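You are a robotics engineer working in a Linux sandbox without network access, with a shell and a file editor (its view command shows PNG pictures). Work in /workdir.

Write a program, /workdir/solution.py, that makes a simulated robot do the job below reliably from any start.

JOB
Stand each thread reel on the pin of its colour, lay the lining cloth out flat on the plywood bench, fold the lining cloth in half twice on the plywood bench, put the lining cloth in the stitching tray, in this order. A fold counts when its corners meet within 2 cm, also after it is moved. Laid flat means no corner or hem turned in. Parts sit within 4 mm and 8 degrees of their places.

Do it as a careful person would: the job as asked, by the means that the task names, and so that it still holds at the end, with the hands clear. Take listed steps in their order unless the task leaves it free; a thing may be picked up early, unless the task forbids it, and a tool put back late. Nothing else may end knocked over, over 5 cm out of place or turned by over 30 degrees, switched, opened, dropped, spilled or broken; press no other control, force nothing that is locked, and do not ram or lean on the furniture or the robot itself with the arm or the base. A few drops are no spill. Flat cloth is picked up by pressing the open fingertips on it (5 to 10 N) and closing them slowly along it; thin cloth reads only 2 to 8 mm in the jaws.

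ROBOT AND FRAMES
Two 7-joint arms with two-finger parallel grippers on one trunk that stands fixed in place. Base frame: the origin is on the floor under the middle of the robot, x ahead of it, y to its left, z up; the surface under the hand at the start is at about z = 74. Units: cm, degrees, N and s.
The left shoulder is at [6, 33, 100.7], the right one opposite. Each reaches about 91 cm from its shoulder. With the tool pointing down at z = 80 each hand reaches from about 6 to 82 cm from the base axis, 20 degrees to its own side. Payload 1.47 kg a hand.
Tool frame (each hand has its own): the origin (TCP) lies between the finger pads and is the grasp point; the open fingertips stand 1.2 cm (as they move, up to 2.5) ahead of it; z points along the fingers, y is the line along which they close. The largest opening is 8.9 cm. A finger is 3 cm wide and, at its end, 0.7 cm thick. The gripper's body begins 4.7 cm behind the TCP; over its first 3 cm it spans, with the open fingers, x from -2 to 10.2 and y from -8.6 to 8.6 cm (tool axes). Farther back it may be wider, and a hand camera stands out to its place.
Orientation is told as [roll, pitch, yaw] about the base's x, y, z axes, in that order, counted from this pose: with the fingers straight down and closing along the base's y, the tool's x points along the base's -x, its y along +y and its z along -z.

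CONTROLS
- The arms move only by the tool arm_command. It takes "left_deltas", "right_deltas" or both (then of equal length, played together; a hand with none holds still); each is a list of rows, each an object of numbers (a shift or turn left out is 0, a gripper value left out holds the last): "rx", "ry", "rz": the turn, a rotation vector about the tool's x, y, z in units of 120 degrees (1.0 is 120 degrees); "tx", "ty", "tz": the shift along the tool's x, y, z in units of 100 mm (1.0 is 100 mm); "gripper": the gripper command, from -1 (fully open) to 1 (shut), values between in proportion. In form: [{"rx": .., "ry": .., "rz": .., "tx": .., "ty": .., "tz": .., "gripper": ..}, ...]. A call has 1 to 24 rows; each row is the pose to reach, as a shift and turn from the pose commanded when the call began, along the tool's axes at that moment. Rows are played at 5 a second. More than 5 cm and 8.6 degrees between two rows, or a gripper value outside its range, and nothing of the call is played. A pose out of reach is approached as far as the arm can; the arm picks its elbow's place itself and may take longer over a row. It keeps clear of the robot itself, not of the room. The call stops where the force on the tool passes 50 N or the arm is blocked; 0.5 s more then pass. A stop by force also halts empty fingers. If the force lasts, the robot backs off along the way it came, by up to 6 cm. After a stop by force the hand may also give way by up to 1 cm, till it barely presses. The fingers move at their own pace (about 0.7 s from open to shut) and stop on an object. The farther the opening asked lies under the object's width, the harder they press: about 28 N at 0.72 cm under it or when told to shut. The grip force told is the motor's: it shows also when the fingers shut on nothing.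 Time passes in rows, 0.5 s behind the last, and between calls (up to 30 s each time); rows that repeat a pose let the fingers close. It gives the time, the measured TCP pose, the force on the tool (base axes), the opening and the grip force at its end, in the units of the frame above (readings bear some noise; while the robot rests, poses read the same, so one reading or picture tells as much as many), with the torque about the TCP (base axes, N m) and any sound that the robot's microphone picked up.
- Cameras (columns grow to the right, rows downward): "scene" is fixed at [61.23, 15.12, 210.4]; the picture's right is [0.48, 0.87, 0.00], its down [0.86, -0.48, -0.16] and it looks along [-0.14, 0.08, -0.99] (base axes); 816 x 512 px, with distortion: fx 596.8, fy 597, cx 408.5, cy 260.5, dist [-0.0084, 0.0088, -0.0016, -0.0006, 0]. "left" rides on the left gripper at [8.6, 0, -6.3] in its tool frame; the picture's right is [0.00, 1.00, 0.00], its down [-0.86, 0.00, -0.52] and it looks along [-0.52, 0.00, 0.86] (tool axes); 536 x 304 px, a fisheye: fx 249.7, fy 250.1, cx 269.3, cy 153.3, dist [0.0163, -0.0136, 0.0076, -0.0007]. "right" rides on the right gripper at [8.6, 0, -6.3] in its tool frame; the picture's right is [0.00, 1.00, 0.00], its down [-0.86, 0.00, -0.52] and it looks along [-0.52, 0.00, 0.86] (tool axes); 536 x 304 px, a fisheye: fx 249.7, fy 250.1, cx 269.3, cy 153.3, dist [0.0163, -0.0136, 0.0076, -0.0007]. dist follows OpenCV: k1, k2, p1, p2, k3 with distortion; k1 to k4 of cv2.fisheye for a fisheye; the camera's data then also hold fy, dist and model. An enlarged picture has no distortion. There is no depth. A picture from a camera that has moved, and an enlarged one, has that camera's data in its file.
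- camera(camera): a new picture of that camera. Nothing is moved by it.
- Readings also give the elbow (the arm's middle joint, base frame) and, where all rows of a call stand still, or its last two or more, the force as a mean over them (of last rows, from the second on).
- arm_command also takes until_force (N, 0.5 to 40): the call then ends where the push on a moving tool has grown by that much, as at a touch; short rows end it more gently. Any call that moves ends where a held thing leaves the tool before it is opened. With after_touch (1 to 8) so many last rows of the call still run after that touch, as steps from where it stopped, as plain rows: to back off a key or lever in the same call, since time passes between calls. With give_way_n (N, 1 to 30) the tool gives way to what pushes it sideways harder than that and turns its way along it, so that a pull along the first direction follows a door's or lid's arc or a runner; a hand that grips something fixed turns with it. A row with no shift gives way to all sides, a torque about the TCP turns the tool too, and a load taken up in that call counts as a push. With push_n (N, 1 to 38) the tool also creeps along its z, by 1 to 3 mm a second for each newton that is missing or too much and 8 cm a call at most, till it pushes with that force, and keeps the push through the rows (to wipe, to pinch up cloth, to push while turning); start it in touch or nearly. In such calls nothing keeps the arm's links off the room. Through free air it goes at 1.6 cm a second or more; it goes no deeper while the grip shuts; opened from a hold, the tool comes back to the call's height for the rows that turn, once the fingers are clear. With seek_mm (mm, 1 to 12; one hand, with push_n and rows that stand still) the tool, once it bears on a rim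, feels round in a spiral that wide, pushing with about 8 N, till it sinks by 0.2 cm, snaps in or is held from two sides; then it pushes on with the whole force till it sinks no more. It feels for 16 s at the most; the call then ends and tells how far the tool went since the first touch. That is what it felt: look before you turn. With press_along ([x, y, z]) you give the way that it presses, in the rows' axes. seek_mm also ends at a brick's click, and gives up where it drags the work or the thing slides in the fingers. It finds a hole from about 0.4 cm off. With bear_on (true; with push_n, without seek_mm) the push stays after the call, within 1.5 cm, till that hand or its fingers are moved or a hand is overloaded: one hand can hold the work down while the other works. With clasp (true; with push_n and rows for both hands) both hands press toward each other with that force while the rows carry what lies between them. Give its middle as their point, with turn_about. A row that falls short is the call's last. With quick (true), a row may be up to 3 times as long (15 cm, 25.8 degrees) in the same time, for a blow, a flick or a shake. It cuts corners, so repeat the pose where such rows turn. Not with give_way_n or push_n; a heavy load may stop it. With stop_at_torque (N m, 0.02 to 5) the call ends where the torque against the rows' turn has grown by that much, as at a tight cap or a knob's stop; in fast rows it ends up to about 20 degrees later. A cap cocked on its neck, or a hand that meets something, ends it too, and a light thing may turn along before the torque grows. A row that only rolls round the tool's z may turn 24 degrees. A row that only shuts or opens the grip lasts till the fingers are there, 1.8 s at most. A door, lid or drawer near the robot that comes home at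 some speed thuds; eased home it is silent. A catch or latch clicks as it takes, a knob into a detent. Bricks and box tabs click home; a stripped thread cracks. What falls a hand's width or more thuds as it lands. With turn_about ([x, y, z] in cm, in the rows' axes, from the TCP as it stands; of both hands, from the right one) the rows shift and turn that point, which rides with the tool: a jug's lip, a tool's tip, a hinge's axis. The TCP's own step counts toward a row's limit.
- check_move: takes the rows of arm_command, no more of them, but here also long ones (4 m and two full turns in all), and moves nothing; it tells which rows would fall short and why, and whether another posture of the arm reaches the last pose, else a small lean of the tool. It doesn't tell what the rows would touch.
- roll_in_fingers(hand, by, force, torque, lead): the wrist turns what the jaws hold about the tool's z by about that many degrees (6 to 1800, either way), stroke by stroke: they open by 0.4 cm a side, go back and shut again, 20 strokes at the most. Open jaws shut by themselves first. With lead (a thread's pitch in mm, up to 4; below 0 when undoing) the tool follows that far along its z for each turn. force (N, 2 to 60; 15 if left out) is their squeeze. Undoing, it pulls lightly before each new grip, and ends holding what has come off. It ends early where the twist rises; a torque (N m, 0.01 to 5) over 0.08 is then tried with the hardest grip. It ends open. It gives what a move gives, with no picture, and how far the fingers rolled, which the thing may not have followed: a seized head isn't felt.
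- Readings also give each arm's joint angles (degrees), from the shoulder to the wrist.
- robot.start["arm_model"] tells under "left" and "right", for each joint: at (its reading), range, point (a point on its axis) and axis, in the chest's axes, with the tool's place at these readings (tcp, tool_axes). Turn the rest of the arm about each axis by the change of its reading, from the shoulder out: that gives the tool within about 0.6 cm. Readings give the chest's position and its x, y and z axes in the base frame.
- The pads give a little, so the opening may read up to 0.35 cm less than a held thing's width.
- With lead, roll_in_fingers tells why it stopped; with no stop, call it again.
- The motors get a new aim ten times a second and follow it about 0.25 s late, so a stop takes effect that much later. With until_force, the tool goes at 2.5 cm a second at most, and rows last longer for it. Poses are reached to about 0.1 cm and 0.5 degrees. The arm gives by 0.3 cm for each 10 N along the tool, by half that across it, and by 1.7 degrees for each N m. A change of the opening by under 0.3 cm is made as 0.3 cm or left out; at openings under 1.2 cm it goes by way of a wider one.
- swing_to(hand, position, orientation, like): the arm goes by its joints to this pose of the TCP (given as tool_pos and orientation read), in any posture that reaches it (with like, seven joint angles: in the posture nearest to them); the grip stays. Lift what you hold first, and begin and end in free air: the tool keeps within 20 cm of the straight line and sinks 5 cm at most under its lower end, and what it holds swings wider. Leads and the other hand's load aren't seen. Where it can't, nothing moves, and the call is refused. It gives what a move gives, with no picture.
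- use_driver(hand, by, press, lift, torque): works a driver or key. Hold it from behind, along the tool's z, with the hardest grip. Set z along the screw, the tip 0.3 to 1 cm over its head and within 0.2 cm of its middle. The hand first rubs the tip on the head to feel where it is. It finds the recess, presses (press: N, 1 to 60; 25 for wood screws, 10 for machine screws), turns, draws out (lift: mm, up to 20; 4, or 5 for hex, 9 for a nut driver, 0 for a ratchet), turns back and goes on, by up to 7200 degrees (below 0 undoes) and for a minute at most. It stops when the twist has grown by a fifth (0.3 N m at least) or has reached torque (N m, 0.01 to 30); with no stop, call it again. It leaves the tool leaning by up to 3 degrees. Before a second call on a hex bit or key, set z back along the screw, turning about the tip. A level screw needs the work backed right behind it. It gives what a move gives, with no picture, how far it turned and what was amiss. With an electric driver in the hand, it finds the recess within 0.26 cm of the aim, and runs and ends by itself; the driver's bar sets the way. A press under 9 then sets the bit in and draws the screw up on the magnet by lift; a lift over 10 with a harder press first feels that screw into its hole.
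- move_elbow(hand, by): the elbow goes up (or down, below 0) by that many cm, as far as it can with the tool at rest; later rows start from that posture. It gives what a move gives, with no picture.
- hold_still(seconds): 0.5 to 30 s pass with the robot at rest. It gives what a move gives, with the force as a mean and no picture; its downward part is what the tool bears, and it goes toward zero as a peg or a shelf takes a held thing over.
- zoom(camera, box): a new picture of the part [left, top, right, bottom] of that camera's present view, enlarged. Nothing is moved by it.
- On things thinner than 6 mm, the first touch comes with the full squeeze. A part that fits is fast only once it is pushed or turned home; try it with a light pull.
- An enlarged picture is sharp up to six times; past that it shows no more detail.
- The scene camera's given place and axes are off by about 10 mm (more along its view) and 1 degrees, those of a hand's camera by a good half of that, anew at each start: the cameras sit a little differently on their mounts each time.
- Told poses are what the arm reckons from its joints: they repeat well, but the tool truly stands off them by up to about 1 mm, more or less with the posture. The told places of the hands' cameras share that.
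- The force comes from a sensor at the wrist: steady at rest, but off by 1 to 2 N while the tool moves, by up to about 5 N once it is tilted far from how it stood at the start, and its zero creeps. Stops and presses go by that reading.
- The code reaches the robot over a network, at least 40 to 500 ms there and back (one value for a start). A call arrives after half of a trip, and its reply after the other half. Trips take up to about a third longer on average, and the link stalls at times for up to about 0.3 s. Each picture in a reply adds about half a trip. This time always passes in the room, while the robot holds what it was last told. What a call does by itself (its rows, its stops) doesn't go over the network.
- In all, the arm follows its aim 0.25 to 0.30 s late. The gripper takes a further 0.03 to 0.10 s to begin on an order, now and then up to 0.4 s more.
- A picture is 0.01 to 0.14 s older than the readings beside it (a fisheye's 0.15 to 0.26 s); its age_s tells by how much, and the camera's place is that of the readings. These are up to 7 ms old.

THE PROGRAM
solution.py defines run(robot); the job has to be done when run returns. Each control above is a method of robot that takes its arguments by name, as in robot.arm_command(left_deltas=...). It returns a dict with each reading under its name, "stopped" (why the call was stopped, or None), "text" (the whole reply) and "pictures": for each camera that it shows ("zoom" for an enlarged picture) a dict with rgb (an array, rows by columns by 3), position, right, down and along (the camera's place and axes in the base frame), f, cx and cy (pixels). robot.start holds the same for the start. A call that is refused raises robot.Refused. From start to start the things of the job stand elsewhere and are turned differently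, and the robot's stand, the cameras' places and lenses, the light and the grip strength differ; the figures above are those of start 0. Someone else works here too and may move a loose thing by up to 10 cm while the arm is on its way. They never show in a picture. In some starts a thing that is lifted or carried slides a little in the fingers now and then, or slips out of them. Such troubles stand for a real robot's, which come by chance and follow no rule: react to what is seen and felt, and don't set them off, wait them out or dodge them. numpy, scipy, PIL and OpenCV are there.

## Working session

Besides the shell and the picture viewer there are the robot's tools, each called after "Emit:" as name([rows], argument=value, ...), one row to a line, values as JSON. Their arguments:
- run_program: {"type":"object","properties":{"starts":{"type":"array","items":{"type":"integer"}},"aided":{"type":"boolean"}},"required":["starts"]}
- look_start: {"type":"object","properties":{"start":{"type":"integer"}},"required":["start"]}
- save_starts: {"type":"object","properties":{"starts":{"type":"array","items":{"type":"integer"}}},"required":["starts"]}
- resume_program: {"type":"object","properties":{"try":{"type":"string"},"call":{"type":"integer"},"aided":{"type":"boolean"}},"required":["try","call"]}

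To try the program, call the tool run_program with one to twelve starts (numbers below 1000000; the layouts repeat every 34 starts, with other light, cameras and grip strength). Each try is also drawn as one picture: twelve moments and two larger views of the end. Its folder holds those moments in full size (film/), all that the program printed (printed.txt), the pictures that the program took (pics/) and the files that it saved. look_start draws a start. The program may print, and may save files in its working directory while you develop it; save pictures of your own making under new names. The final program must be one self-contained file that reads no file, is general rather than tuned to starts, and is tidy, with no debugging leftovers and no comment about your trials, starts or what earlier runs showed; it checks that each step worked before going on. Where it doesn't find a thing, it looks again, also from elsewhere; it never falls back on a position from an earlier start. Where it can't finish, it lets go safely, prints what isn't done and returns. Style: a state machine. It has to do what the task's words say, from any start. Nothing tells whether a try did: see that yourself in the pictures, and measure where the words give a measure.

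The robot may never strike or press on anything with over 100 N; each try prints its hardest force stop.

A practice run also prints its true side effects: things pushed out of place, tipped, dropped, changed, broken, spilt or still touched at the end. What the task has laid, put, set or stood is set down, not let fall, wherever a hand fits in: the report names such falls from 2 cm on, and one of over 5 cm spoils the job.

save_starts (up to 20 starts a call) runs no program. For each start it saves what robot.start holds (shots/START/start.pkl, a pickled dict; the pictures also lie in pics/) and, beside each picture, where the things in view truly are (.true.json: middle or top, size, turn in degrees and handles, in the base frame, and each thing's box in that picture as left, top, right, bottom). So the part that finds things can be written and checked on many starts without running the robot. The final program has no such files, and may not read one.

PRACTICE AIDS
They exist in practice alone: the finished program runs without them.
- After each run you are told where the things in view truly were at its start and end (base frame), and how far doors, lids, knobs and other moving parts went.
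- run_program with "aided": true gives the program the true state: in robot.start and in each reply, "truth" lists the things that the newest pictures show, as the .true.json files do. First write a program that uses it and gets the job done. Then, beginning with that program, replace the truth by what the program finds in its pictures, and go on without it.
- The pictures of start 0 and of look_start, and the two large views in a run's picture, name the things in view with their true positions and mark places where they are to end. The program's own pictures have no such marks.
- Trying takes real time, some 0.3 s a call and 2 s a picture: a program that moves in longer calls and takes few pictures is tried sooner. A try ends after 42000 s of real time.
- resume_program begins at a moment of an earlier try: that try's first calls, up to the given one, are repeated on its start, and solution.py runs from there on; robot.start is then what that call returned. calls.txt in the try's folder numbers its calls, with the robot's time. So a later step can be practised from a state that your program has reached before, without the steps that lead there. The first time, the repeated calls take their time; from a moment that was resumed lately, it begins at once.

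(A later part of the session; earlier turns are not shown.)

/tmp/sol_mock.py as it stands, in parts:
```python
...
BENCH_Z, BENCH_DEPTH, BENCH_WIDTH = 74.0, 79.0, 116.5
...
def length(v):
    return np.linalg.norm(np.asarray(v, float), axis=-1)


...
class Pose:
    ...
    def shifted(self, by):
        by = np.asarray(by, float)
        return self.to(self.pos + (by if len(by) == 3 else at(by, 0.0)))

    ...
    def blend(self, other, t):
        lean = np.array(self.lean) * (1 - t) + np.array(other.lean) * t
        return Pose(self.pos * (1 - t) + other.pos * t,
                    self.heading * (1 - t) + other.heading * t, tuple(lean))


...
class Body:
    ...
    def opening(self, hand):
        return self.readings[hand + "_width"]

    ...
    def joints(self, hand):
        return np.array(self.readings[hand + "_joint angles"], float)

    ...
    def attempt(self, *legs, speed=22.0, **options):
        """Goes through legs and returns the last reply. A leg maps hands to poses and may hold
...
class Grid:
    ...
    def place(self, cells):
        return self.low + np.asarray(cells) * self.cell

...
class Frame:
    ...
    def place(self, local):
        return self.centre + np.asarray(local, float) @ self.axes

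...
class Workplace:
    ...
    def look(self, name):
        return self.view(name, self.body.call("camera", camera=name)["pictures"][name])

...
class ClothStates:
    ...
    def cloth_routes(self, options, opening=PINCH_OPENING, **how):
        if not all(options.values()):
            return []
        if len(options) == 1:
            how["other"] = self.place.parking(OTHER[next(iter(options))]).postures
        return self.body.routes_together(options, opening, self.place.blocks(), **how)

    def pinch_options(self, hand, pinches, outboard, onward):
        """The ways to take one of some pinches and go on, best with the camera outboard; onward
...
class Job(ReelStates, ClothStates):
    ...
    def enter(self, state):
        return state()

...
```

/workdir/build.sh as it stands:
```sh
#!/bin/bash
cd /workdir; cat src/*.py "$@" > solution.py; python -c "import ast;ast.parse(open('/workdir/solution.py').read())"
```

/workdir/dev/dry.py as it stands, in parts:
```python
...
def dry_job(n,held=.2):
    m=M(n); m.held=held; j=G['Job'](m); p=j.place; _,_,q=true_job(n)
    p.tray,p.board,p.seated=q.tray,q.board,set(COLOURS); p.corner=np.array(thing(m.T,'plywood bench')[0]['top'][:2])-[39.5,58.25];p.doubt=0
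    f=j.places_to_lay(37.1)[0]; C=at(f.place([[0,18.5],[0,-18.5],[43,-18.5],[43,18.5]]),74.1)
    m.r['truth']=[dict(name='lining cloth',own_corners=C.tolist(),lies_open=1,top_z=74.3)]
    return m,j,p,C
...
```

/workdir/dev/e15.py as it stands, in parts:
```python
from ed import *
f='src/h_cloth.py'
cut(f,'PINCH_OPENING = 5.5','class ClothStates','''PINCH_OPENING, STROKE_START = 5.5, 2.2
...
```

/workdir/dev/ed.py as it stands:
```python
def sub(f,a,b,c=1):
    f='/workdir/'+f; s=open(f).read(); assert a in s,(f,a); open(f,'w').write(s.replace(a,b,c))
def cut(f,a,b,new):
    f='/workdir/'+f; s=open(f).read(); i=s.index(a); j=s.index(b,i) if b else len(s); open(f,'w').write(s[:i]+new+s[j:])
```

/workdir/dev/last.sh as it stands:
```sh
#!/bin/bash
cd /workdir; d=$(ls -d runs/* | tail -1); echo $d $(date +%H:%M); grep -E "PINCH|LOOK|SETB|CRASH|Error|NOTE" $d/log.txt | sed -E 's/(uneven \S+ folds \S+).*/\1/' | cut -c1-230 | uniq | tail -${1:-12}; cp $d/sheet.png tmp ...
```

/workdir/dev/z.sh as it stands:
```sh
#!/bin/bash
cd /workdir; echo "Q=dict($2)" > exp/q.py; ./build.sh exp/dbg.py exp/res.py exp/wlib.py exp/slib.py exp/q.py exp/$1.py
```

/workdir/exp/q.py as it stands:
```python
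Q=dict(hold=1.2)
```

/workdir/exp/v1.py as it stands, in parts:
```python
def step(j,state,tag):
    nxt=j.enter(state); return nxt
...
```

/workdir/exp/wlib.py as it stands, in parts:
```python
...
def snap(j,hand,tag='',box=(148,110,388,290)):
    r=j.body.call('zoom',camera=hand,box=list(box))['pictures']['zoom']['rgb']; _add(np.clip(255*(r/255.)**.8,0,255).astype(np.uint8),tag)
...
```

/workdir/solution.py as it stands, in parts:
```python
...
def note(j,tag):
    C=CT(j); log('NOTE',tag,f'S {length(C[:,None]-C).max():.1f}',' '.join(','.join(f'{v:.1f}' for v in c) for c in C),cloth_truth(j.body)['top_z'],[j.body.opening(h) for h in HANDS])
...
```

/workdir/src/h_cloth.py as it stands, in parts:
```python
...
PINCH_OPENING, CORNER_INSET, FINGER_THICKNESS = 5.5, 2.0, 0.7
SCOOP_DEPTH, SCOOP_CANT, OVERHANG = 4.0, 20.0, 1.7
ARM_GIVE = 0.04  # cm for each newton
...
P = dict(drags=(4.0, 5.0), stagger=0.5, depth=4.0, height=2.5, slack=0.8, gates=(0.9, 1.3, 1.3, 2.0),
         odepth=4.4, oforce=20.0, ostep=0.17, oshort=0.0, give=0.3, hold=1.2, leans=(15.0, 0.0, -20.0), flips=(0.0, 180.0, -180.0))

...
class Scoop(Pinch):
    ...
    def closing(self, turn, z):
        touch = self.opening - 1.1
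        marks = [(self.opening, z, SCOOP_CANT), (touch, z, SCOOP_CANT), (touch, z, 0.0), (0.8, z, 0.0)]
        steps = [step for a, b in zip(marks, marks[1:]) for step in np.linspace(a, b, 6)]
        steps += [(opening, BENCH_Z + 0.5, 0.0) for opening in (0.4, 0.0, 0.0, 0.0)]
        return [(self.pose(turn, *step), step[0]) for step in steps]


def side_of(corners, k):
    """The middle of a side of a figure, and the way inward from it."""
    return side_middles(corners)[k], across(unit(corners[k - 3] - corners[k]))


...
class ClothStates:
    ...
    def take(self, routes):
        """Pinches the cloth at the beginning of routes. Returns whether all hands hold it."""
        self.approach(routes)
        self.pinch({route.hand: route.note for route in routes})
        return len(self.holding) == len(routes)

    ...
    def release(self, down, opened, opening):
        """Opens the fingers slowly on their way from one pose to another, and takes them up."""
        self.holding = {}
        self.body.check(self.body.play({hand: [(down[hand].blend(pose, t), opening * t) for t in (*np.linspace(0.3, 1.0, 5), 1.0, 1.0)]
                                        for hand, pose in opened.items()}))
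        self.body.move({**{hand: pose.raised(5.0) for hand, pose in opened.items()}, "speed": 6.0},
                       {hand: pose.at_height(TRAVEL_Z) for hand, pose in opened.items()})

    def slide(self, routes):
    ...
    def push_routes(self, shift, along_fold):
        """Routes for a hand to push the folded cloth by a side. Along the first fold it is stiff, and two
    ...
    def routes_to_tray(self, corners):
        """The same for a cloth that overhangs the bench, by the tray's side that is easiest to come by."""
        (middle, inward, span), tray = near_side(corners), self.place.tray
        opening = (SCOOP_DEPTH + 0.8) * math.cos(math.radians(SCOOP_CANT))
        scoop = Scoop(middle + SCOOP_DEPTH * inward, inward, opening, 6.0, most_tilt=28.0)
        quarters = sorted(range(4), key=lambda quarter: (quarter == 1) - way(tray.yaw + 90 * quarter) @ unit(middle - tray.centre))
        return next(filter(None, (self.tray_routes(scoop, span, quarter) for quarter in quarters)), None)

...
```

View /workdir/tmp/a.png

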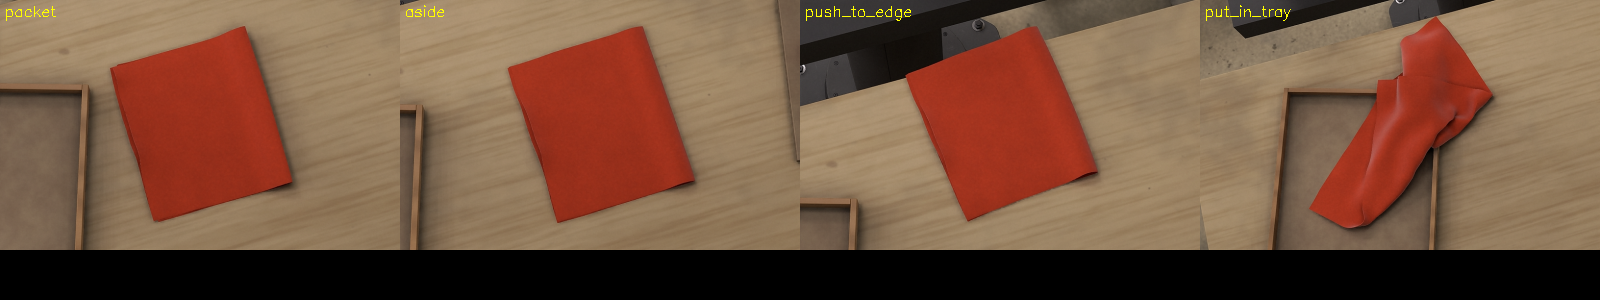

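```bash
cd /workdir; sed -n '/STATE put_in_tray/,/#38 /p' runs/070*/log.txt | cut -c1-210 | grep -v "camera\|zoom" | head -40; sed -n 30,70p exp/slib.py | cut -c1-250; python - <<'E'
import json
for l in open('/workdir/runs/070_start54/joints.jsonl'):
    d=json.loads(l)
    if d['n'] in (31,32) and 'right_deltas' in d['args']:
        print(d['n']); 
        for r in d['args']['right_deltas']: print({k:round(v,3) for k,v in r.items()})
E
```

```text
STATE put_in_tray
  #26 [552.6s real 79 cpu 3] swing  R [ 43.61 -32.91  96.75] h23 l[  5. -11.] w3.52 F[-0.3 -0.3  0.4] T[0.04 0.07 0.  ] dq 65 off 0.6
  #27 [555.5s real 81 cpu 3] swing  R [24.3   7.32 91.06] h96 l[20.  2.] w3.52 F[-0.3 -0.5  0.2] T[-0.05  0.07  0.  ] dq 67 off 0.8
  #28 [557.3s real 82 cpu 3] arm_c  R [24.19  7.53 82.39] h96 l[20.  2.] w4.51 F[-0.4 -0.3  0.2] T[-0.05  0.04  0.  ]
      C 24.3,-1.8,74.4 24.2,-1.9,74.1 24.2,-2.0,74.1 24.4,-2.2,74.3 0.26 75.4
  #29 [560.0s real 84 cpu 3] arm_c {'until_force': 15.0} R [23.52  7.36 77.18] h96 l[20.  2.] w4.51 F[-0.5 -0.5  0.1] T[-0.08  0.08 -0.  ]
      C 24.3,-1.8,74.4 24.2,-1.9,74.1 24.2,-2.0,74.1 24.4,-2.2,74.3 0.26 75.4
  #30 [561.2s real 88 cpu 3] arm_c  R [24.2   7.5  75.62] h95 l[20.  2.] w4.54 F[-1.4 -1.   5.2] T[-0.16  0.06  0.01]
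      C 24.2,-1.6,74.4 24.2,-1.9,74.1 24.2,-2.0,74.1 24.4,-2.1,74.4 0.26 75.4
  #31 [566.2s real 121 cpu 3] arm_c  R [27.13  7.69 76.93] h96 l[ 0. -0.] w1.28 F[-0.4 -0.5  0.3] T[-0.04  0.08 -0.01]
      C 24.9,-0.9,76.1 25.0,-1.4,75.5 25.1,-1.5,75.6 25.3,-1.6,75.8 0.24 77.3
  PINCH right spot [27.12  7.69] in 6 ridge True open 4.51052457977236 F 6.0 h96 lean [-0.  0.] -> w 1.28
  TRAIL hands 1 dir -17 run 27 right [ 57.38 -32.66  75.68] h73 l[-14.   4.]
  #32 [571.6s real 146 cpu 3] arm_c  R [ 32.76 -22.44  96.8 ] h75 l[-11.  -3.] w1.28 F[-0.2 -0.3  0.2] T[-0.03  0.09 -0.01]
      C 30.7,-30.2,91.8 24.9,-6.1,75.6 24.6,-2.0,74.1 25.7,-3.1,74.1 0.23 96.2
  #33 [573.8s real 156 cpu 4] arm_c  R [ 32.5  -24.82  96.26] h73 l[-12.  -3.] w1.28 F[-0.2 -0.5 -0.2] T[-0.    0.09 -0.02]
      C 31.0,-32.3,91.2 25.0,-9.6,74.4 24.8,-0.6,74.1 26.1,-3.3,74.1 0.25 95.8
  #34 [578.2s real 176 cpu 4] arm_c  R [ 55.62 -32.09  81.02] h73 l[-14.   5.] w1.28 F[-0.5 -0.4  0.3] T[-0.03  0.09 -0.02]
      C 52.2,-38.2,74.7 33.2,-20.7,74.8 23.6,-7.3,74.1 26.3,-9.3,74.1 0.33 80.7
  #35 [580.4s real 184 cpu 4] arm_c {'until_force': 15.0} R [ 58.01 -32.81  78.08] h73 l[-14.   4.] w1.28 F[-0.7  0.   0.6] T[-0.09  0.06 -0.01]
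      C 53.5,-40.0,74.7 34.5,-22.6,76.0 24.6,-9.7,74.1 27.3,-11.6,74.1 0.35 79.2
  #36 [582.4s real 189 cpu 4] arm_c  R [ 59.64 -33.36  78.53] h73 l[-14.   4.] w5.06 F[-0.3  0.1  0.2] T[-0.06  0.01 -0.01]
      C 53.2,-39.9,74.7 34.5,-22.8,76.3 24.6,-9.7,74.1 27.3,-11.6,74.1 0.36 79.2
  #37 [584.4s real 191 cpu 4] arm_c  R [ 59.56 -33.38  90.92] h73 l[-14.   4.] w5.06 F[-0.3 -0.2 -0.4] T[-0.02  0.05 -0.  ]
      C 53.2,-39.9,74.7 34.5,-22.8,76.3 24.6,-9.7,74.1 27.3,-11.6,74.1 0.36 79.2
STATE look_at_cloth
  #38 [586.7s real 192 cpu 4] swing  R [ 20.93 -58.91 101.  ] h-45 l[ 0. -0.] w5.06 F[-0.2 -0.6  0.2] T[ 0.09 -0.05  0.  ] dq 71 off 2.1
                opts.append((abs(sw)/20,keys+[opened,opened.at_height(TRAVEL_Z)],turn))
            plans.append(j.cloth_routes({h:opts}))
        R=cheapest(plans)
        if R: break
    if not R: log('NOTE no route'); return
    r,=R; h=r.hand; turn=r.note; K=r.keys; j.place.park(OTHER[h]); j.place.go(r)
    b.move({h:K[1],'open':{h:o0}}); free=b.force(h)[2]; b.move({h:K[2]},speed=4.); log('NOTE push',b.force(h)[2]-free); snap(j,h,'down')
    A2=A-UP*ARM_GIVE*max(force-(b.force(h)[2]-free),-5)
    def rows(a,bb,n,A=A2): return [(about_anchor(turn,A,u,o,cc),o) for o,cc in np.linspace(a,bb,n)]
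    t=rows((o0,cant),(o0,cant),2)+rows((o0,cant),(o1,cant),4)+rows((o1,cant),(o1,back_cant),7)
    b.check(b.play({h:t},{h:K[2]})); snap(j,h,f'upright F{b.force(h)[2]-free:.0f}'); note(j,'upright')
    t2=rows((o1,back_cant),(.8,0),7)+rows((.5,0),(0,0),4,A+.2*UP)
    b.check(b.play({h:t2},{h:t[-1][0]})); snap(j,h,f'w{b.opening(h)}'); note(j,'shut'); j.holding={h:None}
    b.attempt({h:K[4],'speed':6.},*[{h:p} for p in K[5:7]],speed=10.); snap(j,h,'hang',(108,40,428,280)); note(j,'hang')
    b.attempt(*[{h:p} for p in K[7:-2]],speed=10.); snap(j,h,'in',(108,40,428,280)); note(j,'in')
    j.release({h:K[-3]},{h:K[-2]},3.)
31
{'tx': -0.0, 'ty': -0.0, 'tz': 0.004, 'rx': 0.0, 'ry': 0.0, 'rz': 0.0, 'gripper': -0.014}
{'tx': 0.0, 'ty': 0.011, 'tz': 0.001, 'rx': 0.0, 'ry': 0.0, 'rz': 0.0, 'gripper': 0.036}
{'tx': -0.0, 'ty': 0.022, 'tz': -0.001, 'rx': 0.0, 'ry': 0.0, 'rz': 0.0, 'gripper': 0.085}
{'tx': 0.0, 'ty': 0.033, 'tz': -0.003, 'rx': 0.0, 'ry': 0.0, 'rz': 0.0, 'gripper': 0.135}
{'tx': 0.0, 'ty': 0.044, 'tz': -0.005, 'rx': 0.0, 'ry': 0.0, 'rz': 0.0, 'gripper': 0.184}
{'tx': -0.0, 'ty': 0.055, 'tz': -0.007, 'rx': 0.0, 'ry': 0.0, 'rz': 0.0, 'gripper': 0.234}
{'tx': -0.0, 'ty': 0.055, 'tz': -0.007, 'rx': 0.0, 'ry': 0.0, 'rz': 0.0, 'gripper': 0.234}
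{'tx': 0.0, 'ty': 0.071, 'tz': -0.019, 'rx': 0.033, 'ry': -0.0, 'rz': 0.0, 'gripper': 0.234}
{'tx': 0.0, 'ty': 0.089, 'tz': -0.029, 'rx': 0.067, 'ry': -0.0, 'rz': -0.0, 'gripper': 0.234}
{'tx': -0.0, 'ty': 0.107, 'tz': -0.038, 'rx': 0.1, 'ry': -0.0, 'rz': 0.0, 'gripper': 0.234}
{'tx': 0.0, 'ty': 0.125, 'tz': -0.046, 'rx': 0.133, 'ry': -0.0, 'rz': 0.0, 'gripper': 0.234}
{'tx': 0.0, 'ty': 0.144, 'tz': -0.052, 'rx': 0.167, 'ry': -0.0, 'rz': 0.0, 'gripper': 0.234}
{'tx': 0.0, 'ty': 0.144, 'tz': -0.052, 'rx': 0.167, 'ry': -0.0, 'rz': 0.0, 'gripper': 0.234}
{'tx': 0.0, 'ty': 0.17, 'tz': -0.047, 'rx': 0.167, 'ry': -0.0, 'rz': 0.0, 'gripper': 0.351}
{'tx': 0.0, 'ty': 0.195, 'tz': -0.04, 'rx': 0.167, 'ry': -0.0, 'rz': 0.0, 'gripper': 0.468}
{'tx': 0.0, 'ty': 0.22, 'tz': -0.031, 'rx': 0.167, 'ry': -0.0, 'rz': 0.0, 'gripper': 0.586}
{'tx': 0.0, 'ty': 0.244, 'tz': -0.022, 'rx': 0.167, 'ry': -0.0, 'rz': 0.0, 'gripper': 0.703}
{'tx': 0.0, 'ty': 0.268, 'tz': -0.011, 'rx': 0.167, 'ry': -0.0, 'rz': 0.0, 'gripper': 0.82}
{'tx': 0.0, 'ty': 0.308, 'tz': -0.062, 'rx': 0.167, 'ry': -0.0, 'rz': 0.0, 'gripper': 0.91}
{'tx': 0.0, 'ty': 0.326, 'tz': -0.053, 'rx': 0.167, 'ry': -0.0, 'rz': 0.0, 'gripper': 1.0}
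{'tx': 0.0, 'ty': 0.326, 'tz': -0.053, 'rx': 0.167, 'ry': -0.0, 'rz': 0.0, 'gripper': 1.0}
{'tx': 0.0, 'ty': 0.326, 'tz': -0.053, 'rx': 0.167, 'ry': -0.0, 'rz': 0.0, 'gripper': 1.0}
32
{'tx': 0.001, 'ty': -0.001, 'tz': 0.0, 'rx': 0.002, 'ry': 0.001, 'rz': -0.002}
{'tx': 0.0, 'ty': 0.033, 'tz': -0.166, 'rx': 0.002, 'ry': 0.001, 'rz': -0.002}
{'tx': 0.0, 'ty': 0.067, 'tz': -0.333, 'rx': 0.002, 'ry': 0.001, 'rz': -0.002}
{'tx': 0.0, 'ty': 0.101, 'tz': -0.499, 'rx': 0.002, 'ry': 0.001, 'rz': -0.002}
{'tx': 0.0, 'ty': 0.185, 'tz': -0.735, 'rx': 0.002, 'ry': 0.001, 'rz': -0.002}
{'tx': 0.0, 'ty': 0.269, 'tz': -0.97, 'rx': 0.002, 'ry': 0.001, 'rz': -0.002}
{'tx': 0.0, 'ty': 0.353, 'tz': -1.206, 'rx': 0.002, 'ry': 0.001, 'rz': -0.002}
{'tx': 0.0, 'ty': 0.437, 'tz': -1.441, 'rx': 0.002, 'ry': 0.001, 'rz': -0.002}
{'tx': 0.0, 'ty': 0.522, 'tz': -1.677, 'rx': 0.002, 'ry': 0.001, 'rz': -0.002}
{'tx': 0.0, 'ty': 0.606, 'tz': -1.912, 'rx': 0.002, 'ry': 0.001, 'rz': -0.002}
{'tx': 0.001, 'ty': 0.806, 'tz': -2.012, 'rx': 0.002, 'ry': 0.001, 'rz': -0.002}
{'tx': -0.234, 'ty': 0.765, 'tz': -2.009, 'rx': 0.009, 'ry': -0.001, 'rz': 0.011}
{'tx': -0.468, 'ty': 0.724, 'tz': -2.007, 'rx': 0.016, 'ry': -0.002, 'rz': 0.025}
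{'tx': -0.703, 'ty': 0.683, 'tz': -2.005, 'rx': 0.022, 'ry': -0.004, 'rz': 0.038}
{'tx': -0.938, 'ty': 0.642, 'tz': -2.003, 'rx': 0.029, 'ry': -0.007, 'rz': 0.052}
{'tx': -1.172, 'ty': 0.601, 'tz': -2.001, 'rx': 0.036, 'ry': -0.009, 'rz': 0.066}
{'tx': -1.407, 'ty': 0.56, 'tz': -1.999, 'rx': 0.043, 'ry': -0.012, 'rz': 0.079}
{'tx': -1.641, 'ty': 0.52, 'tz': -1.997, 'rx': 0.05, 'ry': -0.014, 'rz': 0.093}
{'tx': -1.876, 'ty': 0.479, 'tz': -1.995, 'rx': 0.056, 'ry': -0.017, 'rz': 0.106}
{'tx': -2.111, 'ty': 0.438, 'tz': -1.993, 'rx': 0.063, 'ry': -0.02, 'rz': 0.12}
{'tx': -2.345, 'ty': 0.397, 'tz': -1.991, 'rx': 0.069, 'ry': -0.024, 'rz': 0.133}
{'tx': -2.58, 'ty': 0.356, 'tz': -1.988, 'rx': 0.076, 'ry': -0.027, 'rz': 0.147}
{'tx': -2.814, 'ty': 0.315, 'tz': -1.986, 'rx': 0.082, 'ry': -0.031, 'rz': 0.16}
{'tx': -3.049, 'ty': 0.274, 'tz': -1.984, 'rx': 0.088, 'ry': -0.035, 'rz': 0.174}
```

```bash
cd /workdir; grep -n "STATE\|NOTE\|arm_c" runs/067*/log.txt | cut -c1-190 | sed -n 8,45p; ls runs/070*/film | head -20
```

```text
18:  #9 [526.8s real 19 cpu 1] arm_c  L [46.19  0.3  75.5 ] h0 l[-0. -0.] w8.03 F[ 2.1 -0.6  3.3] T[ 0.08 -0.01 -0.02]
20:  #10 [528.2s real 22 cpu 1] arm_c  L [46.12  0.33 90.82] h-1 l[-0.  0.] w8.03 F[ 0.7 -0.8 -0.1] T[ 0.12 -0.08  0.02]
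22:STATE look_at_cloth
27:NOTE pushed S 1.2 24.7,-9.2,74.5 24.3,-8.4,74.1 24.4,-8.5,74.1 24.6,-9.5,74.4 75.8 [8.03, 3.52]
30:  #16 [536.5s real 28 cpu 1] arm_c  R [23.35 -0.02 78.13] h93 l[28.  1.] w3.84 F[ 0.2 -0.4  0. ] T[0.03 0.08 0.01]
32:  #17 [537.9s real 30 cpu 1] arm_c  R [24.89 -0.04 75.52] h92 l[28.  1.] w3.84 F[-0.3 -0.5  0. ] T[-0.04  0.07  0.  ]
34:NOTE push 0.0
36:  #19 [541.9s real 45 cpu 1] arm_c  R [26.31  0.06 76.76] h92 l[ 0. -0.] w2.72 F[-0.5 -0.8  4.4] T[-0.14  0.09  0.  ]
39:NOTE upright S 1.1 24.6,-9.0,75.2 24.3,-8.3,74.8 24.3,-8.4,74.9 24.6,-9.3,75.1 75.9 [8.03, 2.72]
40:  #21 [545.5s real 61 cpu 2] arm_c  R [27.69  0.01 76.93] h92 l[0. 0.] w0.32 F[-0.3 -0.3  0.4] T[-0.03  0.06 -0.  ]
43:NOTE shut S 1.5 26.5,-8.7,76.3 25.6,-7.9,75.6 25.7,-8.1,75.7 26.3,-9.1,76.1 76.9 [8.03, 0.32]
44:  #23 [549.8s real 79 cpu 2] arm_c  R [ 35.66   0.48 103.15] h93 l[ 0. -0.] w0.32 F[-0.1 -0.1 -0.3] T[-0.04  0.03  0.  ]
47:NOTE hang S 7.2 39.4,-6.9,101.5 32.3,-6.6,101.2 32.2,-6.6,101.8 38.6,-8.0,100.8 102.5 [8.03, 0.32]
48:  #25 [555.5s real 104 cpu 2] arm_c  R [ 52.75 -21.68  87.98] h163 l[ -9. -28.] w0.32 F[-0.4 -0.3 -0.3] T[-0.09 -0.05  0.01]
50:  #26 [558.1s real 117 cpu 2] arm_c  R [ 48.28 -36.14  77.89] h163 l[ -9. -28.] w0.32 F[-0.7  0.5  4.4] T[-0.13  0.01 -0.  ]
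53:NOTE in S 1.6 56.2,-39.5,77.5 55.3,-40.6,76.7 55.5,-40.5,77.4 56.6,-39.9,77.3 78.0 [8.03, 0.32]
54:  #28 [560.4s real 127 cpu 2] arm_c  R [ 48.37 -36.37  78.59] h163 l[ -9. -29.] w2.94 F[-0.1 -0.3  0.2] T[-0.07 -0.02  0.01]
56:  #29 [562.6s real 128 cpu 2] arm_c  R [ 48.32 -36.36  91.04] h163 l[ -9. -29.] w2.94 F[-0.3 -0.4  0. ] T[-0.09 -0.02 -0.01]
58:STATE look_at_cloth
63:NOTE tray S 1.5 55.7,-41.6,75.0 54.8,-42.0,74.7 55.1,-42.1,74.7 56.3,-41.7,74.9 76.5 [8.03, 2.94]
00_510s.png
01_512s.png
02_512s.png
03_512s.png
04_530s.png
05_530s.png
06_548s.png
07_548s.png
08_578s.png
09_587s.png
10_587s.png
11_587s.png
```

```bash
cd /workdir; cat dev/dry12.py | head -40; cat dev/par.sh; cat dev/mock.py | head -50
```

```text
"""folds, push and tray on the kinematic mock"""
from why import *
def rect(c,yaw,w,d): return G['Frame'](np.array(c),yaw).place([(0,-w/2),(d,-w/2),(d,w/2),(0,w/2)])
if __name__=='__main__':
  for n in map(int,sys.argv[1:]):
    m,j,p,C0=dry_job(n,.3); C=C0[:,:2]; out=[n,f'{p.corner[0]:.0f}']; t0=time.process_time(); stretchy(j); T=[0]
    if os.environ.get('WIDE'): C=rect(j.places_to_lay(43)[0].centre,j.places_to_lay(43)[0].yaw,43,37.1)
    def lap(): t=time.process_time(); d=t-max(T[0],t0); T[0]=t; return f'({d:.0f}s)'
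    tk=j.take; taken=[]; j.take=lambda r:(taken.append(r),tk(r))[1]
    sl=j.slide; j.slide=lambda r:(taken.append(r),sl(r))[1]
    hr=j.hang_routes; H=[]; j.hang_routes=lambda *a:(H.append(a),hr(*a))[1]
    def info(): r=taken[-1][0]; return f'{r.hand[0]} l{length(r.note[1].lean):.0f} room{r.room:.1f}'
    try:
        j.cloth=outline(C); park(p)
        if j.fold_once()!=j.look_at_cloth: raise G['Setback']('NOFOLD')
        _,fr,half,draped=H[-1]; S=fr.place(G['rectangle'](-half,half))
        out.append(f'f1{"D" if draped else ""} n{len(H)} {fr.centre.round()}/{fr.yaw:.0f} free{p.bare(fr.place(G["filling"](-half,half))).min():.0f}'+lap())
        for first in (0,1):
          try:
            j.cloth=outline(S); park(p); j.tries['pinches']=first; j.tries['pushes']=0
            if j.fold_again()!=j.look_at_cloth: raise G['Setback']('NOF2')
            s=fr.local(taken[-1][0].note[0].spot)[0]; out.append(f'f2 {s:.0f} '+info())
            C=fr.place(G['rectangle']((-half[0],-half[1]),(0,half[1])) if s>0 else G['rectangle']((0,-half[1]),half))
            j.cloth=outline(C); park(p)
            while (nx:=j.push_to_edge())==j.look_at_cloth:
                r=taken[-1][0]; d=(r.keys[2].pos-r.keys[1].pos)[:2]; d=d-1.8*G['unit'](d); C=C+d; out.append(f'p{d.round()}o{r.note[0].opening:.0f}')
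                j.cloth=outline(C); park(p)
            if nx!=j.put_in_tray: raise G['Setback'](f'NOPUSH {C.mean(0).round()}')
            j.put_in_tray()
            r=taken[-1][0]; out.append('D '+info()+f' top{max(k.tips[2] for k in r.keys[2:-1]):.0f} sw{r.keys[-1].heading-r.keys[1].heading:.0f}'+lap())
          except G['Setback'] as e: out.append(repr(e)); j.holding={}
    except G['Setback'] as e: out.append(repr(e))
    print(*out,sep=' | ',flush=True)
#!/bin/bash
# run a script over layouts 0..33 on two cores
cd /workdir/dev; export OMP_NUM_THREADS=1 OPENBLAS_NUM_THREADS=1
timeout 400 python $1 $(seq 0 16) > ../tmp/m1 2>&1 &
timeout 400 python $1 $(seq 17 33) > ../tmp/m2 2>&1; wait; cat ../tmp/m1 ../tmp/m2
from lib import *
ORD=['blue','white','pink','yellow','black']
class Mock:
    """kinematics only"""
    class Refused(Exception): pass
    def __init__(s,n):
        s.start,s.T=load(n); s.r={k:v for k,v in s.start.items() if k!='pictures'}; s.r['stopped']=None
        s.arm={h:Arm(h,s.start['chest position']) for h in HANDS}; s.swings=0
    def set(s,h,q):
        p,a=s.arm[h].tool(*s.arm[h].links(np.array([q]))); s.r[h+'_joint angles']=list(q); s.r[h+'_tool_pos']=p[0]
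        s.r[h+'_orientation']=Rotation.from_matrix(a[0]*[-1,1,-1]).as_euler('xyz',degrees=True)
    def swing_to(s,hand,position,orientation,like): s.set(hand,like); s.swings+=1; return dict(s.r)
    def move_elbow(s,hand,by):
        a=s.arm[hand]; q=np.array([s.r[hand+'_joint angles']],float); p,x=a.tool(*a.links(q))
        for _ in range(30): q,_=a.step_toward(q,p,x,0.)
        s.set(hand,q[0]); return dict(s.r)
    def camera(s,camera): return {'pictures':s.start['pictures']}
def true_job(n):
    m=Mock(n); j=Job(m); p=j.place; T=m.T
    t=thing(T,'stitching tray','centre')[0]; p.tray=Frame(np.array(t['centre'][:2]),t['yaw'])
    t=thing(T,'reel board')[0]; p.board=Frame(np.array(t['centre'][:2]),t['yaw']+90)
    p.standing={c:np.array(t['centre'])+[0,0,2.8] for c,t in zip(ORD,thing(T,'thread reel'))}
    return m,j,p
if __name__=='__main__':
  for n in map(int,sys.argv[1:]):
    m,j,p=true_job(n); o=f'{n}:'; t0=time.process_time()
    try:
        for a in ((60, 12, 24), (0, 40, 32), (0, 12, 21), (-60, 12, 24)): p.look_at('right',at(p.pin('white'),DISC_Z),*a)
        p.park('right')
        for a in ((-80, 12, 26), (0, 25, 36), (0, 0, 20), (60, 12, 24)): p.look_at('left',np.median(list(p.standing.values()),0),*a)
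        o+=f' sw{m.swings}'
        p.corner=np.array(thing(m.T,'plywood bench')[0]['top'][:2])-[39.5,58.25];p.doubt=0;p.note_heap(p.first_views[0])
        while j.choose_reel()==j.plan_reel and m.swings<70:
            j.plan_reel();h=j.hand;o+=f" {j.colour[:3]}:{h[0]}{j.tilt}"+('' if j.spot is None else str(j.spot[:2].round().astype(int)))
            p.park(OTHER[h]);r=j.reel_route(h,p.standing[j.colour],j.tilt,REEL_OPENING);p.go(r)
            r=j.pin_route(h,j.tilt) if j.spot is None else j.reel_route(h,j.spot,j.tilt,REEL_OPENING);p.go(r);p.standing[j.colour]=j.spot
            if j.spot is None:p.seated.add(j.colour);del p.standing[j.colour]
    except Exception as e:o+=' FAIL '+repr(e)
    print(o,f'sw{m.swings} cpu {time.process_time()-t0:.0f}',flush=True)
```

```bash
cd /workdir; ./build.sh exp/dbg.py; cp solution.py /tmp/sol_mock.py; cat > dev/cant.py <<'E'
from why import *
m,j,p,C0=dry_job(20,.3)
Scoop=G['Scoop']; p.tray=G['Frame'](np.array([70.,-40]),0); p.standing={}; p.board=None
for x in map(float,sys.argv[1:]):
  p.corner[0]=x
  for cant in (20,28,36,45,55):
    class S(Scoop):
        def pose(s,turn,o,z,c=cant): return Scoop.pose(s,turn,o,z,c)
    row=[]
    for y in range(-30,31,5):
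        sc=S(np.array([x+2.,y]),np.array([1.,0]),4.0,6.,most_tilt=42.)
        def onward(hand,sc,turn):
            shut=sc.pose(turn,0.,74.5,0.); yield 0.,[shut,shut.shifted([1,0,5]),shut.shifted([6,0,18.])]
        c=''
        for h in ('right','left'):
            R=j.cloth_routes({h:j.pinch_options(h,[sc],G['way'](0.),onward)},4.)
            c+=f'{h[0]}{length(R[0].note[1].lean):<2.0f}' if R else ' . '
        row.append(c)
    print(x,cant,'|'.join(row),flush=True)
E
cd dev; export SOL=/tmp/sol_mock.py OMP_NUM_THREADS=1; (python cant.py 20 > /tmp/c1 2>&1 &  python cant.py 25 > /tmp/c2 2>&1; wait); echo "y -30..30"; cat /tmp/c1 /tmp/c2
```

```text
y -30..30
20.0 20  .  . | .  . |r28 . |r16 . |r7 l0 |r0 l0 |r0 l0 |r0 l0 |r0 l7 | . l16| . l28| .  . | .  . 
20.0 28  .  . | .  . | .  . | .  . | .  . | .  . | .  . | .  . | .  . | .  . | .  . | .  . | .  . 
20.0 36  .  . | .  . | .  . | .  . | .  . | .  . | .  . | .  . | .  . | .  . | .  . | .  . | .  . 
20.0 45  .  . | .  . | .  . | .  . | .  . | .  . | .  . | .  . | .  . | .  . | .  . | .  . | .  . 
20.0 55  .  . | .  . | .  . | .  . | .  . | .  . | .  . | .  . | .  . | .  . | .  . | .  . | .  . 
25.0 20  .  . | .  . |r28 . |r16l7 |r0 l0 |r0 l0 |r0 l0 |r0 l0 |r0 l0 |r7 l16|r16l28|r28 . | .  . 
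25.0 28  .  . | .  . | .  . |r16l7 |r0 l0 |r0 l0 |r0 l0 |r0 l0 |r0 l0 |r7 l16| .  . | .  . | .  . 
25.0 36  .  . | .  . | .  . |r16l28|r7 l0 |r0 l0 |r0 l0 |r0 l0 |r0 l7 |r28l16| .  . | .  . | .  . 
25.0 45  .  . | .  . | .  . | .  . |r7 l0 |r0 l7 | .  . |r7 l0 |r0 l7 | .  . | .  . | .  . | .  . 
25.0 55  .  . | .  . | .  . | .  . | .  . | .  . | .  . | .  . | .  . | .  . | .  . | .  . | .  . 
```

```bash
cd /workdir; cat > /tmp/e.py <<'E'
import sys; sys.path.insert(0,'/workdir/dev')
from ed import *
f='src/h_cloth.py'
cut(f,'''        touch = self.opening - 1.1
''','''

def side_of''','''        touch = self.opening - 1.1
        marks = [(self.opening, z, SCOOP_CANT), (touch, z, SCOOP_CANT), (touch, z, 0.0), (P["pressed"], z, 0.0)]
        steps = [(self.pose(turn, *step), step[0]) for a, b in zip(marks, marks[1:]) for step in np.linspace(a, b, 5)]
        eased = self.pose(turn, P["pressed"], BENCH_Z + P["ease"], 0.0)
        return steps + [(eased, opening) for opening in (P["pressed"], 2.2, 2.2, 1.6, 1.0, 0.4, 0.0, 0.0, 0.0)]
''')
sub(f,"hold=1.2,","hold=1.2, pressed=1.4, ease=0.4,")
sub(f,"4.0, 20.0, 1.7","4.0, 20.0, 1.3")
E
python /tmp/e.py; cat > exp/v6.py <<'E'
def experiment(name,j):
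    global SCOOP_DEPTH
    j.folds=2; j.place.seated=set(); P['gates']=(.9,2.,3.,3.); P.update(Q); b=j.body
    look(j,'packet'); R=j.push_routes(np.array([0,9.]),True); j.slide(R); nxt=look(j,'aside')
    for SCOOP_DEPTH in Q['depths']:
        j.tries['pushes']=0
        while nxt==j.push_to_edge:
            nxt=j.enter(nxt)
            if nxt==j.look_at_cloth: nxt=look(j,'pushed')
        if nxt!=j.put_in_tray: break
        R=j.routes_to_tray(j.cloth.corners); r,=R; h=r.hand; K=r.keys; j.take(R); snap(j,h,f'w{b.opening(h)}'); note(j,'shut')
        top=K[3].blend(K[4],.5)
        b.attempt({h:K[3]},{h:top},speed=9.); snap(j,h,'up',(108,40,428,280)); note(j,'up')
        b.attempt({h:K[3]},{h:K[2].shifted([-1.5,0,0])},speed=9.)
        j.release({h:b.pose(h)},{h:b.pose(h).shifted([-1.5,0,.3])},5.)
        nxt=look(j,'back')
E
dev/z.sh v6 "depths=(4.0,4.6,3.5)"
```

```text
(no output)
```

Emit:
resume_program(try="065_start54", call=235, aided=true)

```text
start 54: the program ran to its end; ended at 617 s after 63 calls; force stops 0; side effects: none; picture: runs/071_start54/film.png
truly, at the start (base frame, cm): stitching tray middle [53.5, -31.5, 76.7], turned -107.0 degrees; thread reel middle [48.2, 25.4, 76.8], turned 66.0 degrees; thread reel middle [65.4, 40.9, 76.8], turned 28.0 degrees; thread reel middle [46.1, 39.0, 77.7], turned -103.0 degrees; thread reel middle [52.1, 37.6, 77.7], turned -103.0 degrees; thread reel middle [55.7, 26.3, 76.8], turned 60.0 degrees; lining cloth middle [50.4, 6.6, 76.1], its own corners [[56.4, 12.8, 74.1], [61.0, 2.3, 74.1], [47.2, -4.9, 74.1], [38.3, 17.3, 74.1]], 28% lying open; plywood bench top [64.5, 0.7, 74.0], turned -90.0 degrees; stitching tray top [50.1, -30.4, 74.5], turned -107.0 degrees; reel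 board middle [46.1, 39.0, 74.4], turned -103.0 degrees
truly, at the end (base frame, cm): stitching tray middle [53.5, -31.5, 76.7], turned -107.0 degrees; thread reel middle [55.7, 44.8, 76.8], turned 81.0 degrees; thread reel middle [65.4, 40.9, 76.8], turned 28.0 degrees; thread reel middle [46.1, 39.0, 77.7], turned -103.0 degrees; thread reel middle [52.1, 37.6, 77.7], turned -103.0 degrees; thread reel middle [51.9, 49.4, 76.8], turned 87.0 degrees; lining cloth middle [30.9, 7.9, 73.9], its own corners [[21.7, -0.7, 71.9], [23.9, -1.0, 70.5], [23.8, -0.9, 70.7], [22.2, -1.0, 71.7]], 23% lying open; plywood bench top [64.5, 0.7, 74.0], turned -90.0 degrees; stitching tray top [50.1, -30.4, 74.5], turned -107.0 degrees; reel board middle [46.1, 39.0, 74.4], turned -103.0 degrees
```

```bash
cd /workdir; dev/last.sh 30
```

```text
runs/071_start54 22:36
  LOOK #2 area 416 sides [19.28 21.47 18.63 21.98] uneven 0.3 folds 2
NOTE packet S 1.2 37.6,-8.9,74.8 37.2,-8.1,74.1 37.3,-8.2,74.1 37.5,-9.2,74.4 75.8 [3.01, 3.52]
  LOOK #13 area 409 sides [18.65 21.62 18.34 22.07] uneven 0.3 folds 2
NOTE aside S 0.4 37.3,-0.3,74.4 37.2,-0.4,74.1 37.2,-0.5,74.1 37.4,-0.6,74.3 75.2 [7.87, 3.52]
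  LOOK #24 area 410 sides [19.11 21.46 18.35 21.86] uneven 0.4 folds 2
NOTE pushed S 0.4 24.7,-1.8,74.4 24.7,-2.0,74.1 24.7,-2.0,74.1 24.8,-2.2,74.3 75.4 [8.38, 3.52]
  PINCH right spot [27.6   7.71] in 6 ridge True open 4.51052457977236 F 6.0 h96 lean [-0.  0.] -> w 0.35
NOTE shut S 1.1 25.5,-0.9,76.3 25.0,-1.3,75.5 25.1,-1.5,75.5 25.5,-1.5,75.9 76.6 [8.38, 0.35]
NOTE up S 3.8 33.0,-0.7,87.6 29.3,-0.7,86.7 29.2,-0.8,87.0 30.5,-1.1,87.1 88.5 [8.38, 0.35]
  LOOK #41 area 379 sides [17.9  21.21 18.53 20.06] uneven 0.8 folds 2
NOTE back S 2.0 22.0,-0.2,74.0 22.6,-0.6,72.2 22.7,-0.9,72.3 22.0,-0.8,74.0 75.4 [8.38, 4.99]
  PINCH right spot [27.01  8.02] in -2 ridge True open 5.074340152243905 F 6.0 h88 lean [0. 0.] -> w 0.32
NOTE shut S 6.5 29.1,0.7,76.4 22.6,1.1,76.3 24.4,0.3,78.0 25.9,-0.2,77.8 78.0 [8.38, 0.32]
NOTE up S 9.4 34.4,1.4,87.4 25.9,3.8,84.1 30.2,-0.1,89.1 31.9,-0.3,88.5 89.1 [8.38, 0.32]
  LOOK #58 area 340 sides [17.6  17.63 18.83 19.26] uneven 1.3 folds 2
NOTE back S 2.6 21.7,-0.7,71.9 23.9,-1.0,70.5 23.8,-0.9,70.7 22.2,-1.0,71.7 75.3 [8.38, 4.99]
```

View /workdir/tmp/a.png

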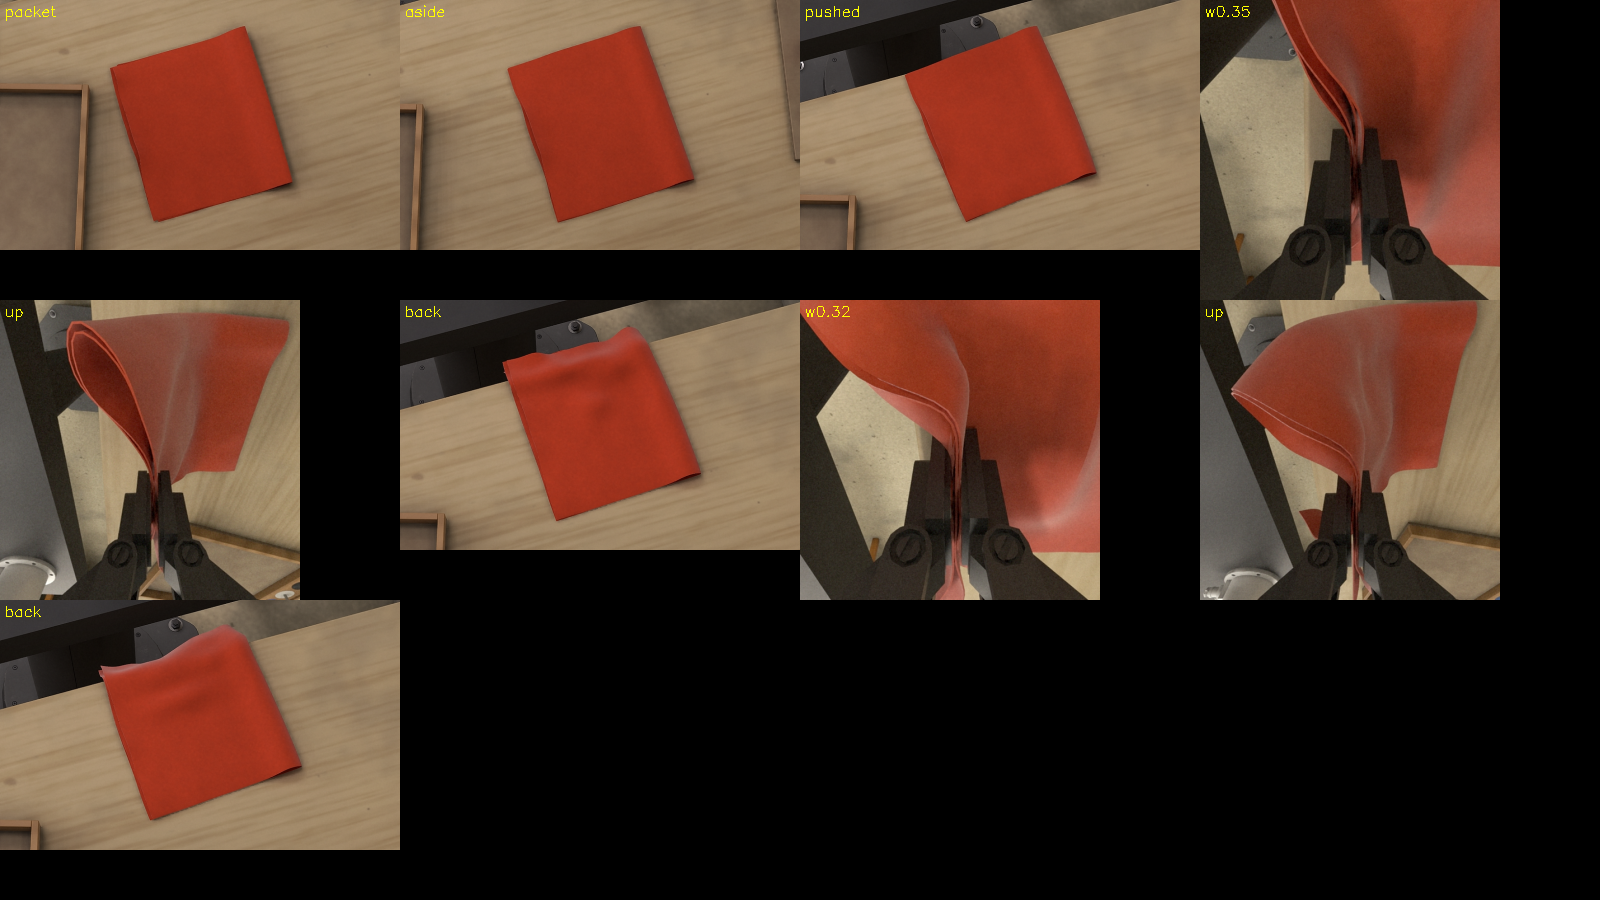

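```bash
cd /workdir; ls runs | tail -3; sed -n '/^class Scoop/,/^def side_of/p;/# Putting it away/,/def recover_cloth/p' src/h_cloth.py; cat exp/quick.py
```

```text
069_start54
070_start54
071_start54
class Scoop(Pinch):
    """The pinch for a side that overhangs the bench. The anchor holds it down; the other finger
    begins below it and turns it up, so that the pads take all its layers by their faces."""

    def pose(self, turn, opening, z, cant=SCOOP_CANT):
        pose = turn.leaning(cant * self.sweep)
        x, y, ahead = pose.axes.T
        anchor = at(self.spot, BENCH_Z + 1.5 * abs(x[2])) + (z - BENCH_Z) * ahead / ahead[2]
        return pose.to(anchor - opening / 2 * y * np.sign(y[:2] @ self.sweep) - tip_ahead(opening) * ahead)

    def closing(self, turn, z):
        touch = self.opening - 1.1
        marks = [(self.opening, z, SCOOP_CANT), (touch, z, SCOOP_CANT), (touch, z, 0.0), (P["pressed"], z, 0.0)]
        steps = [(self.pose(turn, *step), step[0]) for a, b in zip(marks, marks[1:]) for step in np.linspace(a, b, 5)]
        eased = self.pose(turn, P["pressed"], BENCH_Z + P["ease"], 0.0)
        return steps + [(eased, opening) for opening in (P["pressed"], 2.2, 2.2, 1.6, 1.0, 0.4, 0.0, 0.0, 0.0)]


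def side_of(corners, k):
    # Putting it away.

    def push_routes(self, shift, along_fold):
        """Routes for a hand to push the folded cloth by a side. Along the first fold it is stiff, and two
        fingers push, apart if there is room. Across it one finger pushes, and the other keeps it from arching up."""
        corners = self.cloth.corners
        side, inward = side_of(corners, int(np.argmin(side_middles(corners) @ shift)))
        pushers = [Pinch(side - 2.3 * inward, across(inward), 8.0, 4.0, most_tilt=16.0), Pinch(side - 1.5 * inward, inward, 0.0, 4.0, most_tilt=16.0)]
        if not along_fold:
            pushers = [Pinch(side + 7.6 * inward, inward, 8.4, 4.0, True, P["hold"], 16.0)]
        return next(filter(None, (self.either_hand(pusher, sliding((length(shift) + 0.8) * inward)) for pusher in pushers)), [])

    def push_to_edge(self):
        """Pushes the folded cloth till a little of it overhangs the bench's front edge; sideways
        first, if no hand could take it from there to the tray."""
        corners, place = self.cloth.corners, self.place
        middle, inward, _ = near_side(corners)
        short = (middle[0] - place.corner[0] + OVERHANG) / inward[0]
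        ahead = -short * inward * (short > OVERHANG - 0.6)

        def will_do(aside):
            lane = [rim + shift for rim in (self.cloth.rim[::8],) for shift in (aside / 2, aside, aside + ahead / 2, aside + ahead)]
            return place.bare(np.maximum(lane, place.corner + [1.0, 0.0])).min() > -0.5 and self.routes_to_tray(corners + aside + ahead)

        aside = next(filter(will_do, (by * across(inward) for by in sorted(range(-24, 25, 3), key=abs))), None)
        self.tries["pushes"] += 1
        if aside is None or self.tries["pushes"] > 6:
            return self.lift_cloth
        if not aside.any() and not ahead.any():
            return self.put_in_tray
        routes = self.push_routes(aside + 1.5 * unit(aside), True) if aside.any() else self.push_routes(ahead - (1.4 + 0.4 * self.tries["pushes"]) * inward, False)
        if not routes:
            return self.lift_cloth
        self.slide(routes)
        return self.look_at_cloth

    def tray_routes(self, scoop, span, quarter):
        """Routes for a hand to lift the folded cloth, carry it hanging to a side of the tray and draw it in over the rim."""
        tray, hang = self.place.tray, span - SCOOP_DEPTH + 1.5
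        back, half = way(tray.yaw + 90 * quarter), TRAY_BAY_HALF[quarter % 2]
        beyond = half - SCOOP_DEPTH - min(3.0, half - span / 2)
        goal, outside = tray.place(TRAY_BAY) - beyond * back, beyond + BAY_TO_OUTSIDE[quarter]
        rim = (SEATED_TOP_Z if quarter == 1 else TRAY_RIM_Z) - BENCH_Z
        carried = hang + (1.0 if (scoop.spot - goal) @ back > outside + 3.0 else SEATED_TOP_Z - BENCH_Z)
        runs = [(outside + 3.5, carried), (outside + 3.5, hang + 0.5), (outside - 3.5, rim + 9.5), (beyond + half - 6.5, rim + 7.5), (2.5, 4.5), (0.0, 1.5)]

        def onward(hand, scoop, turn):
            shut = scoop.pose(turn, 0.0, BENCH_Z + 0.5, 0.0)
            up = [shut, *[shut.shifted(at(run * scoop.sweep, z)) for run, z in ((1.0, 5.0), (6.0, hang), (8.0, carried))]]
            least = wrap(2 * (bearing(back) - bearing(scoop.sweep))) / 2
            for swing, lean in itertools.product(least + np.array(P["flips"]), P["leans"]):
                yield abs(swing) / 20 + abs(lean - 15.0) / 4, up + self.trailing(hand, goal, back, turn.turned(swing, turn.pos), runs, lean, 5.0)

        return self.either_hand(scoop, onward)

    def routes_to_tray(self, corners):
        """The same for a cloth that overhangs the bench, by the tray's side that is easiest to come by."""
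        (middle, inward, span), tray = near_side(corners), self.place.tray
        opening = (SCOOP_DEPTH + 0.8) * math.cos(math.radians(SCOOP_CANT))
        scoop = Scoop(middle + SCOOP_DEPTH * inward, inward, opening, 6.0, most_tilt=28.0)
        quarters = sorted(range(4), key=lambda quarter: (quarter == 1) - way(tray.yaw + 90 * quarter) @ unit(middle - tray.centre))
        return next(filter(None, (self.tray_routes(scoop, span, quarter) for quarter in quarters)), None)

    def put_in_tray(self):
        routes = self.routes_to_tray(self.cloth.corners)
        if not self.take(routes):
            raise Setback("the lining cloth is not in the fingers")
        self.trail_down(routes, 9.0)
        self.release(*legs(routes, -3, -1), 5.0)
        return self.look_at_cloth

    def recover_cloth(self):

# practice only: stand the loose reels aside instead of pinning them
def _choose(self):
    p=self.place
    for c in COLOURS:
        if self.tries[c]<8 and (c not in p.standing or p.standing[c][1]<p.board.centre[1]-5):
            self.colour=c; self.tries[c]+=1
            if c not in p.standing: return self.find_reel
            for tilt in GRIP_TILTS:
                if not self.reel_route('left',p.standing[c],tilt,REEL_OPENING): continue
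                for x in (52,58,46,64,40):
                    s=at([x,p.board.centre[1]+10],79.6)
                    if min(length(s[:2]-t[:2]) for t in p.standing.values())>5 and self.reel_route('left',s,tilt,REEL_OPENING):
                        self.hand,self.tilt,self.spot='left',tilt,s; return self.take_reel
            return self.choose_reel
    return self.begin_cloth
_choose.__name__='choose_reel'
Job.choose_reel=_choose
```

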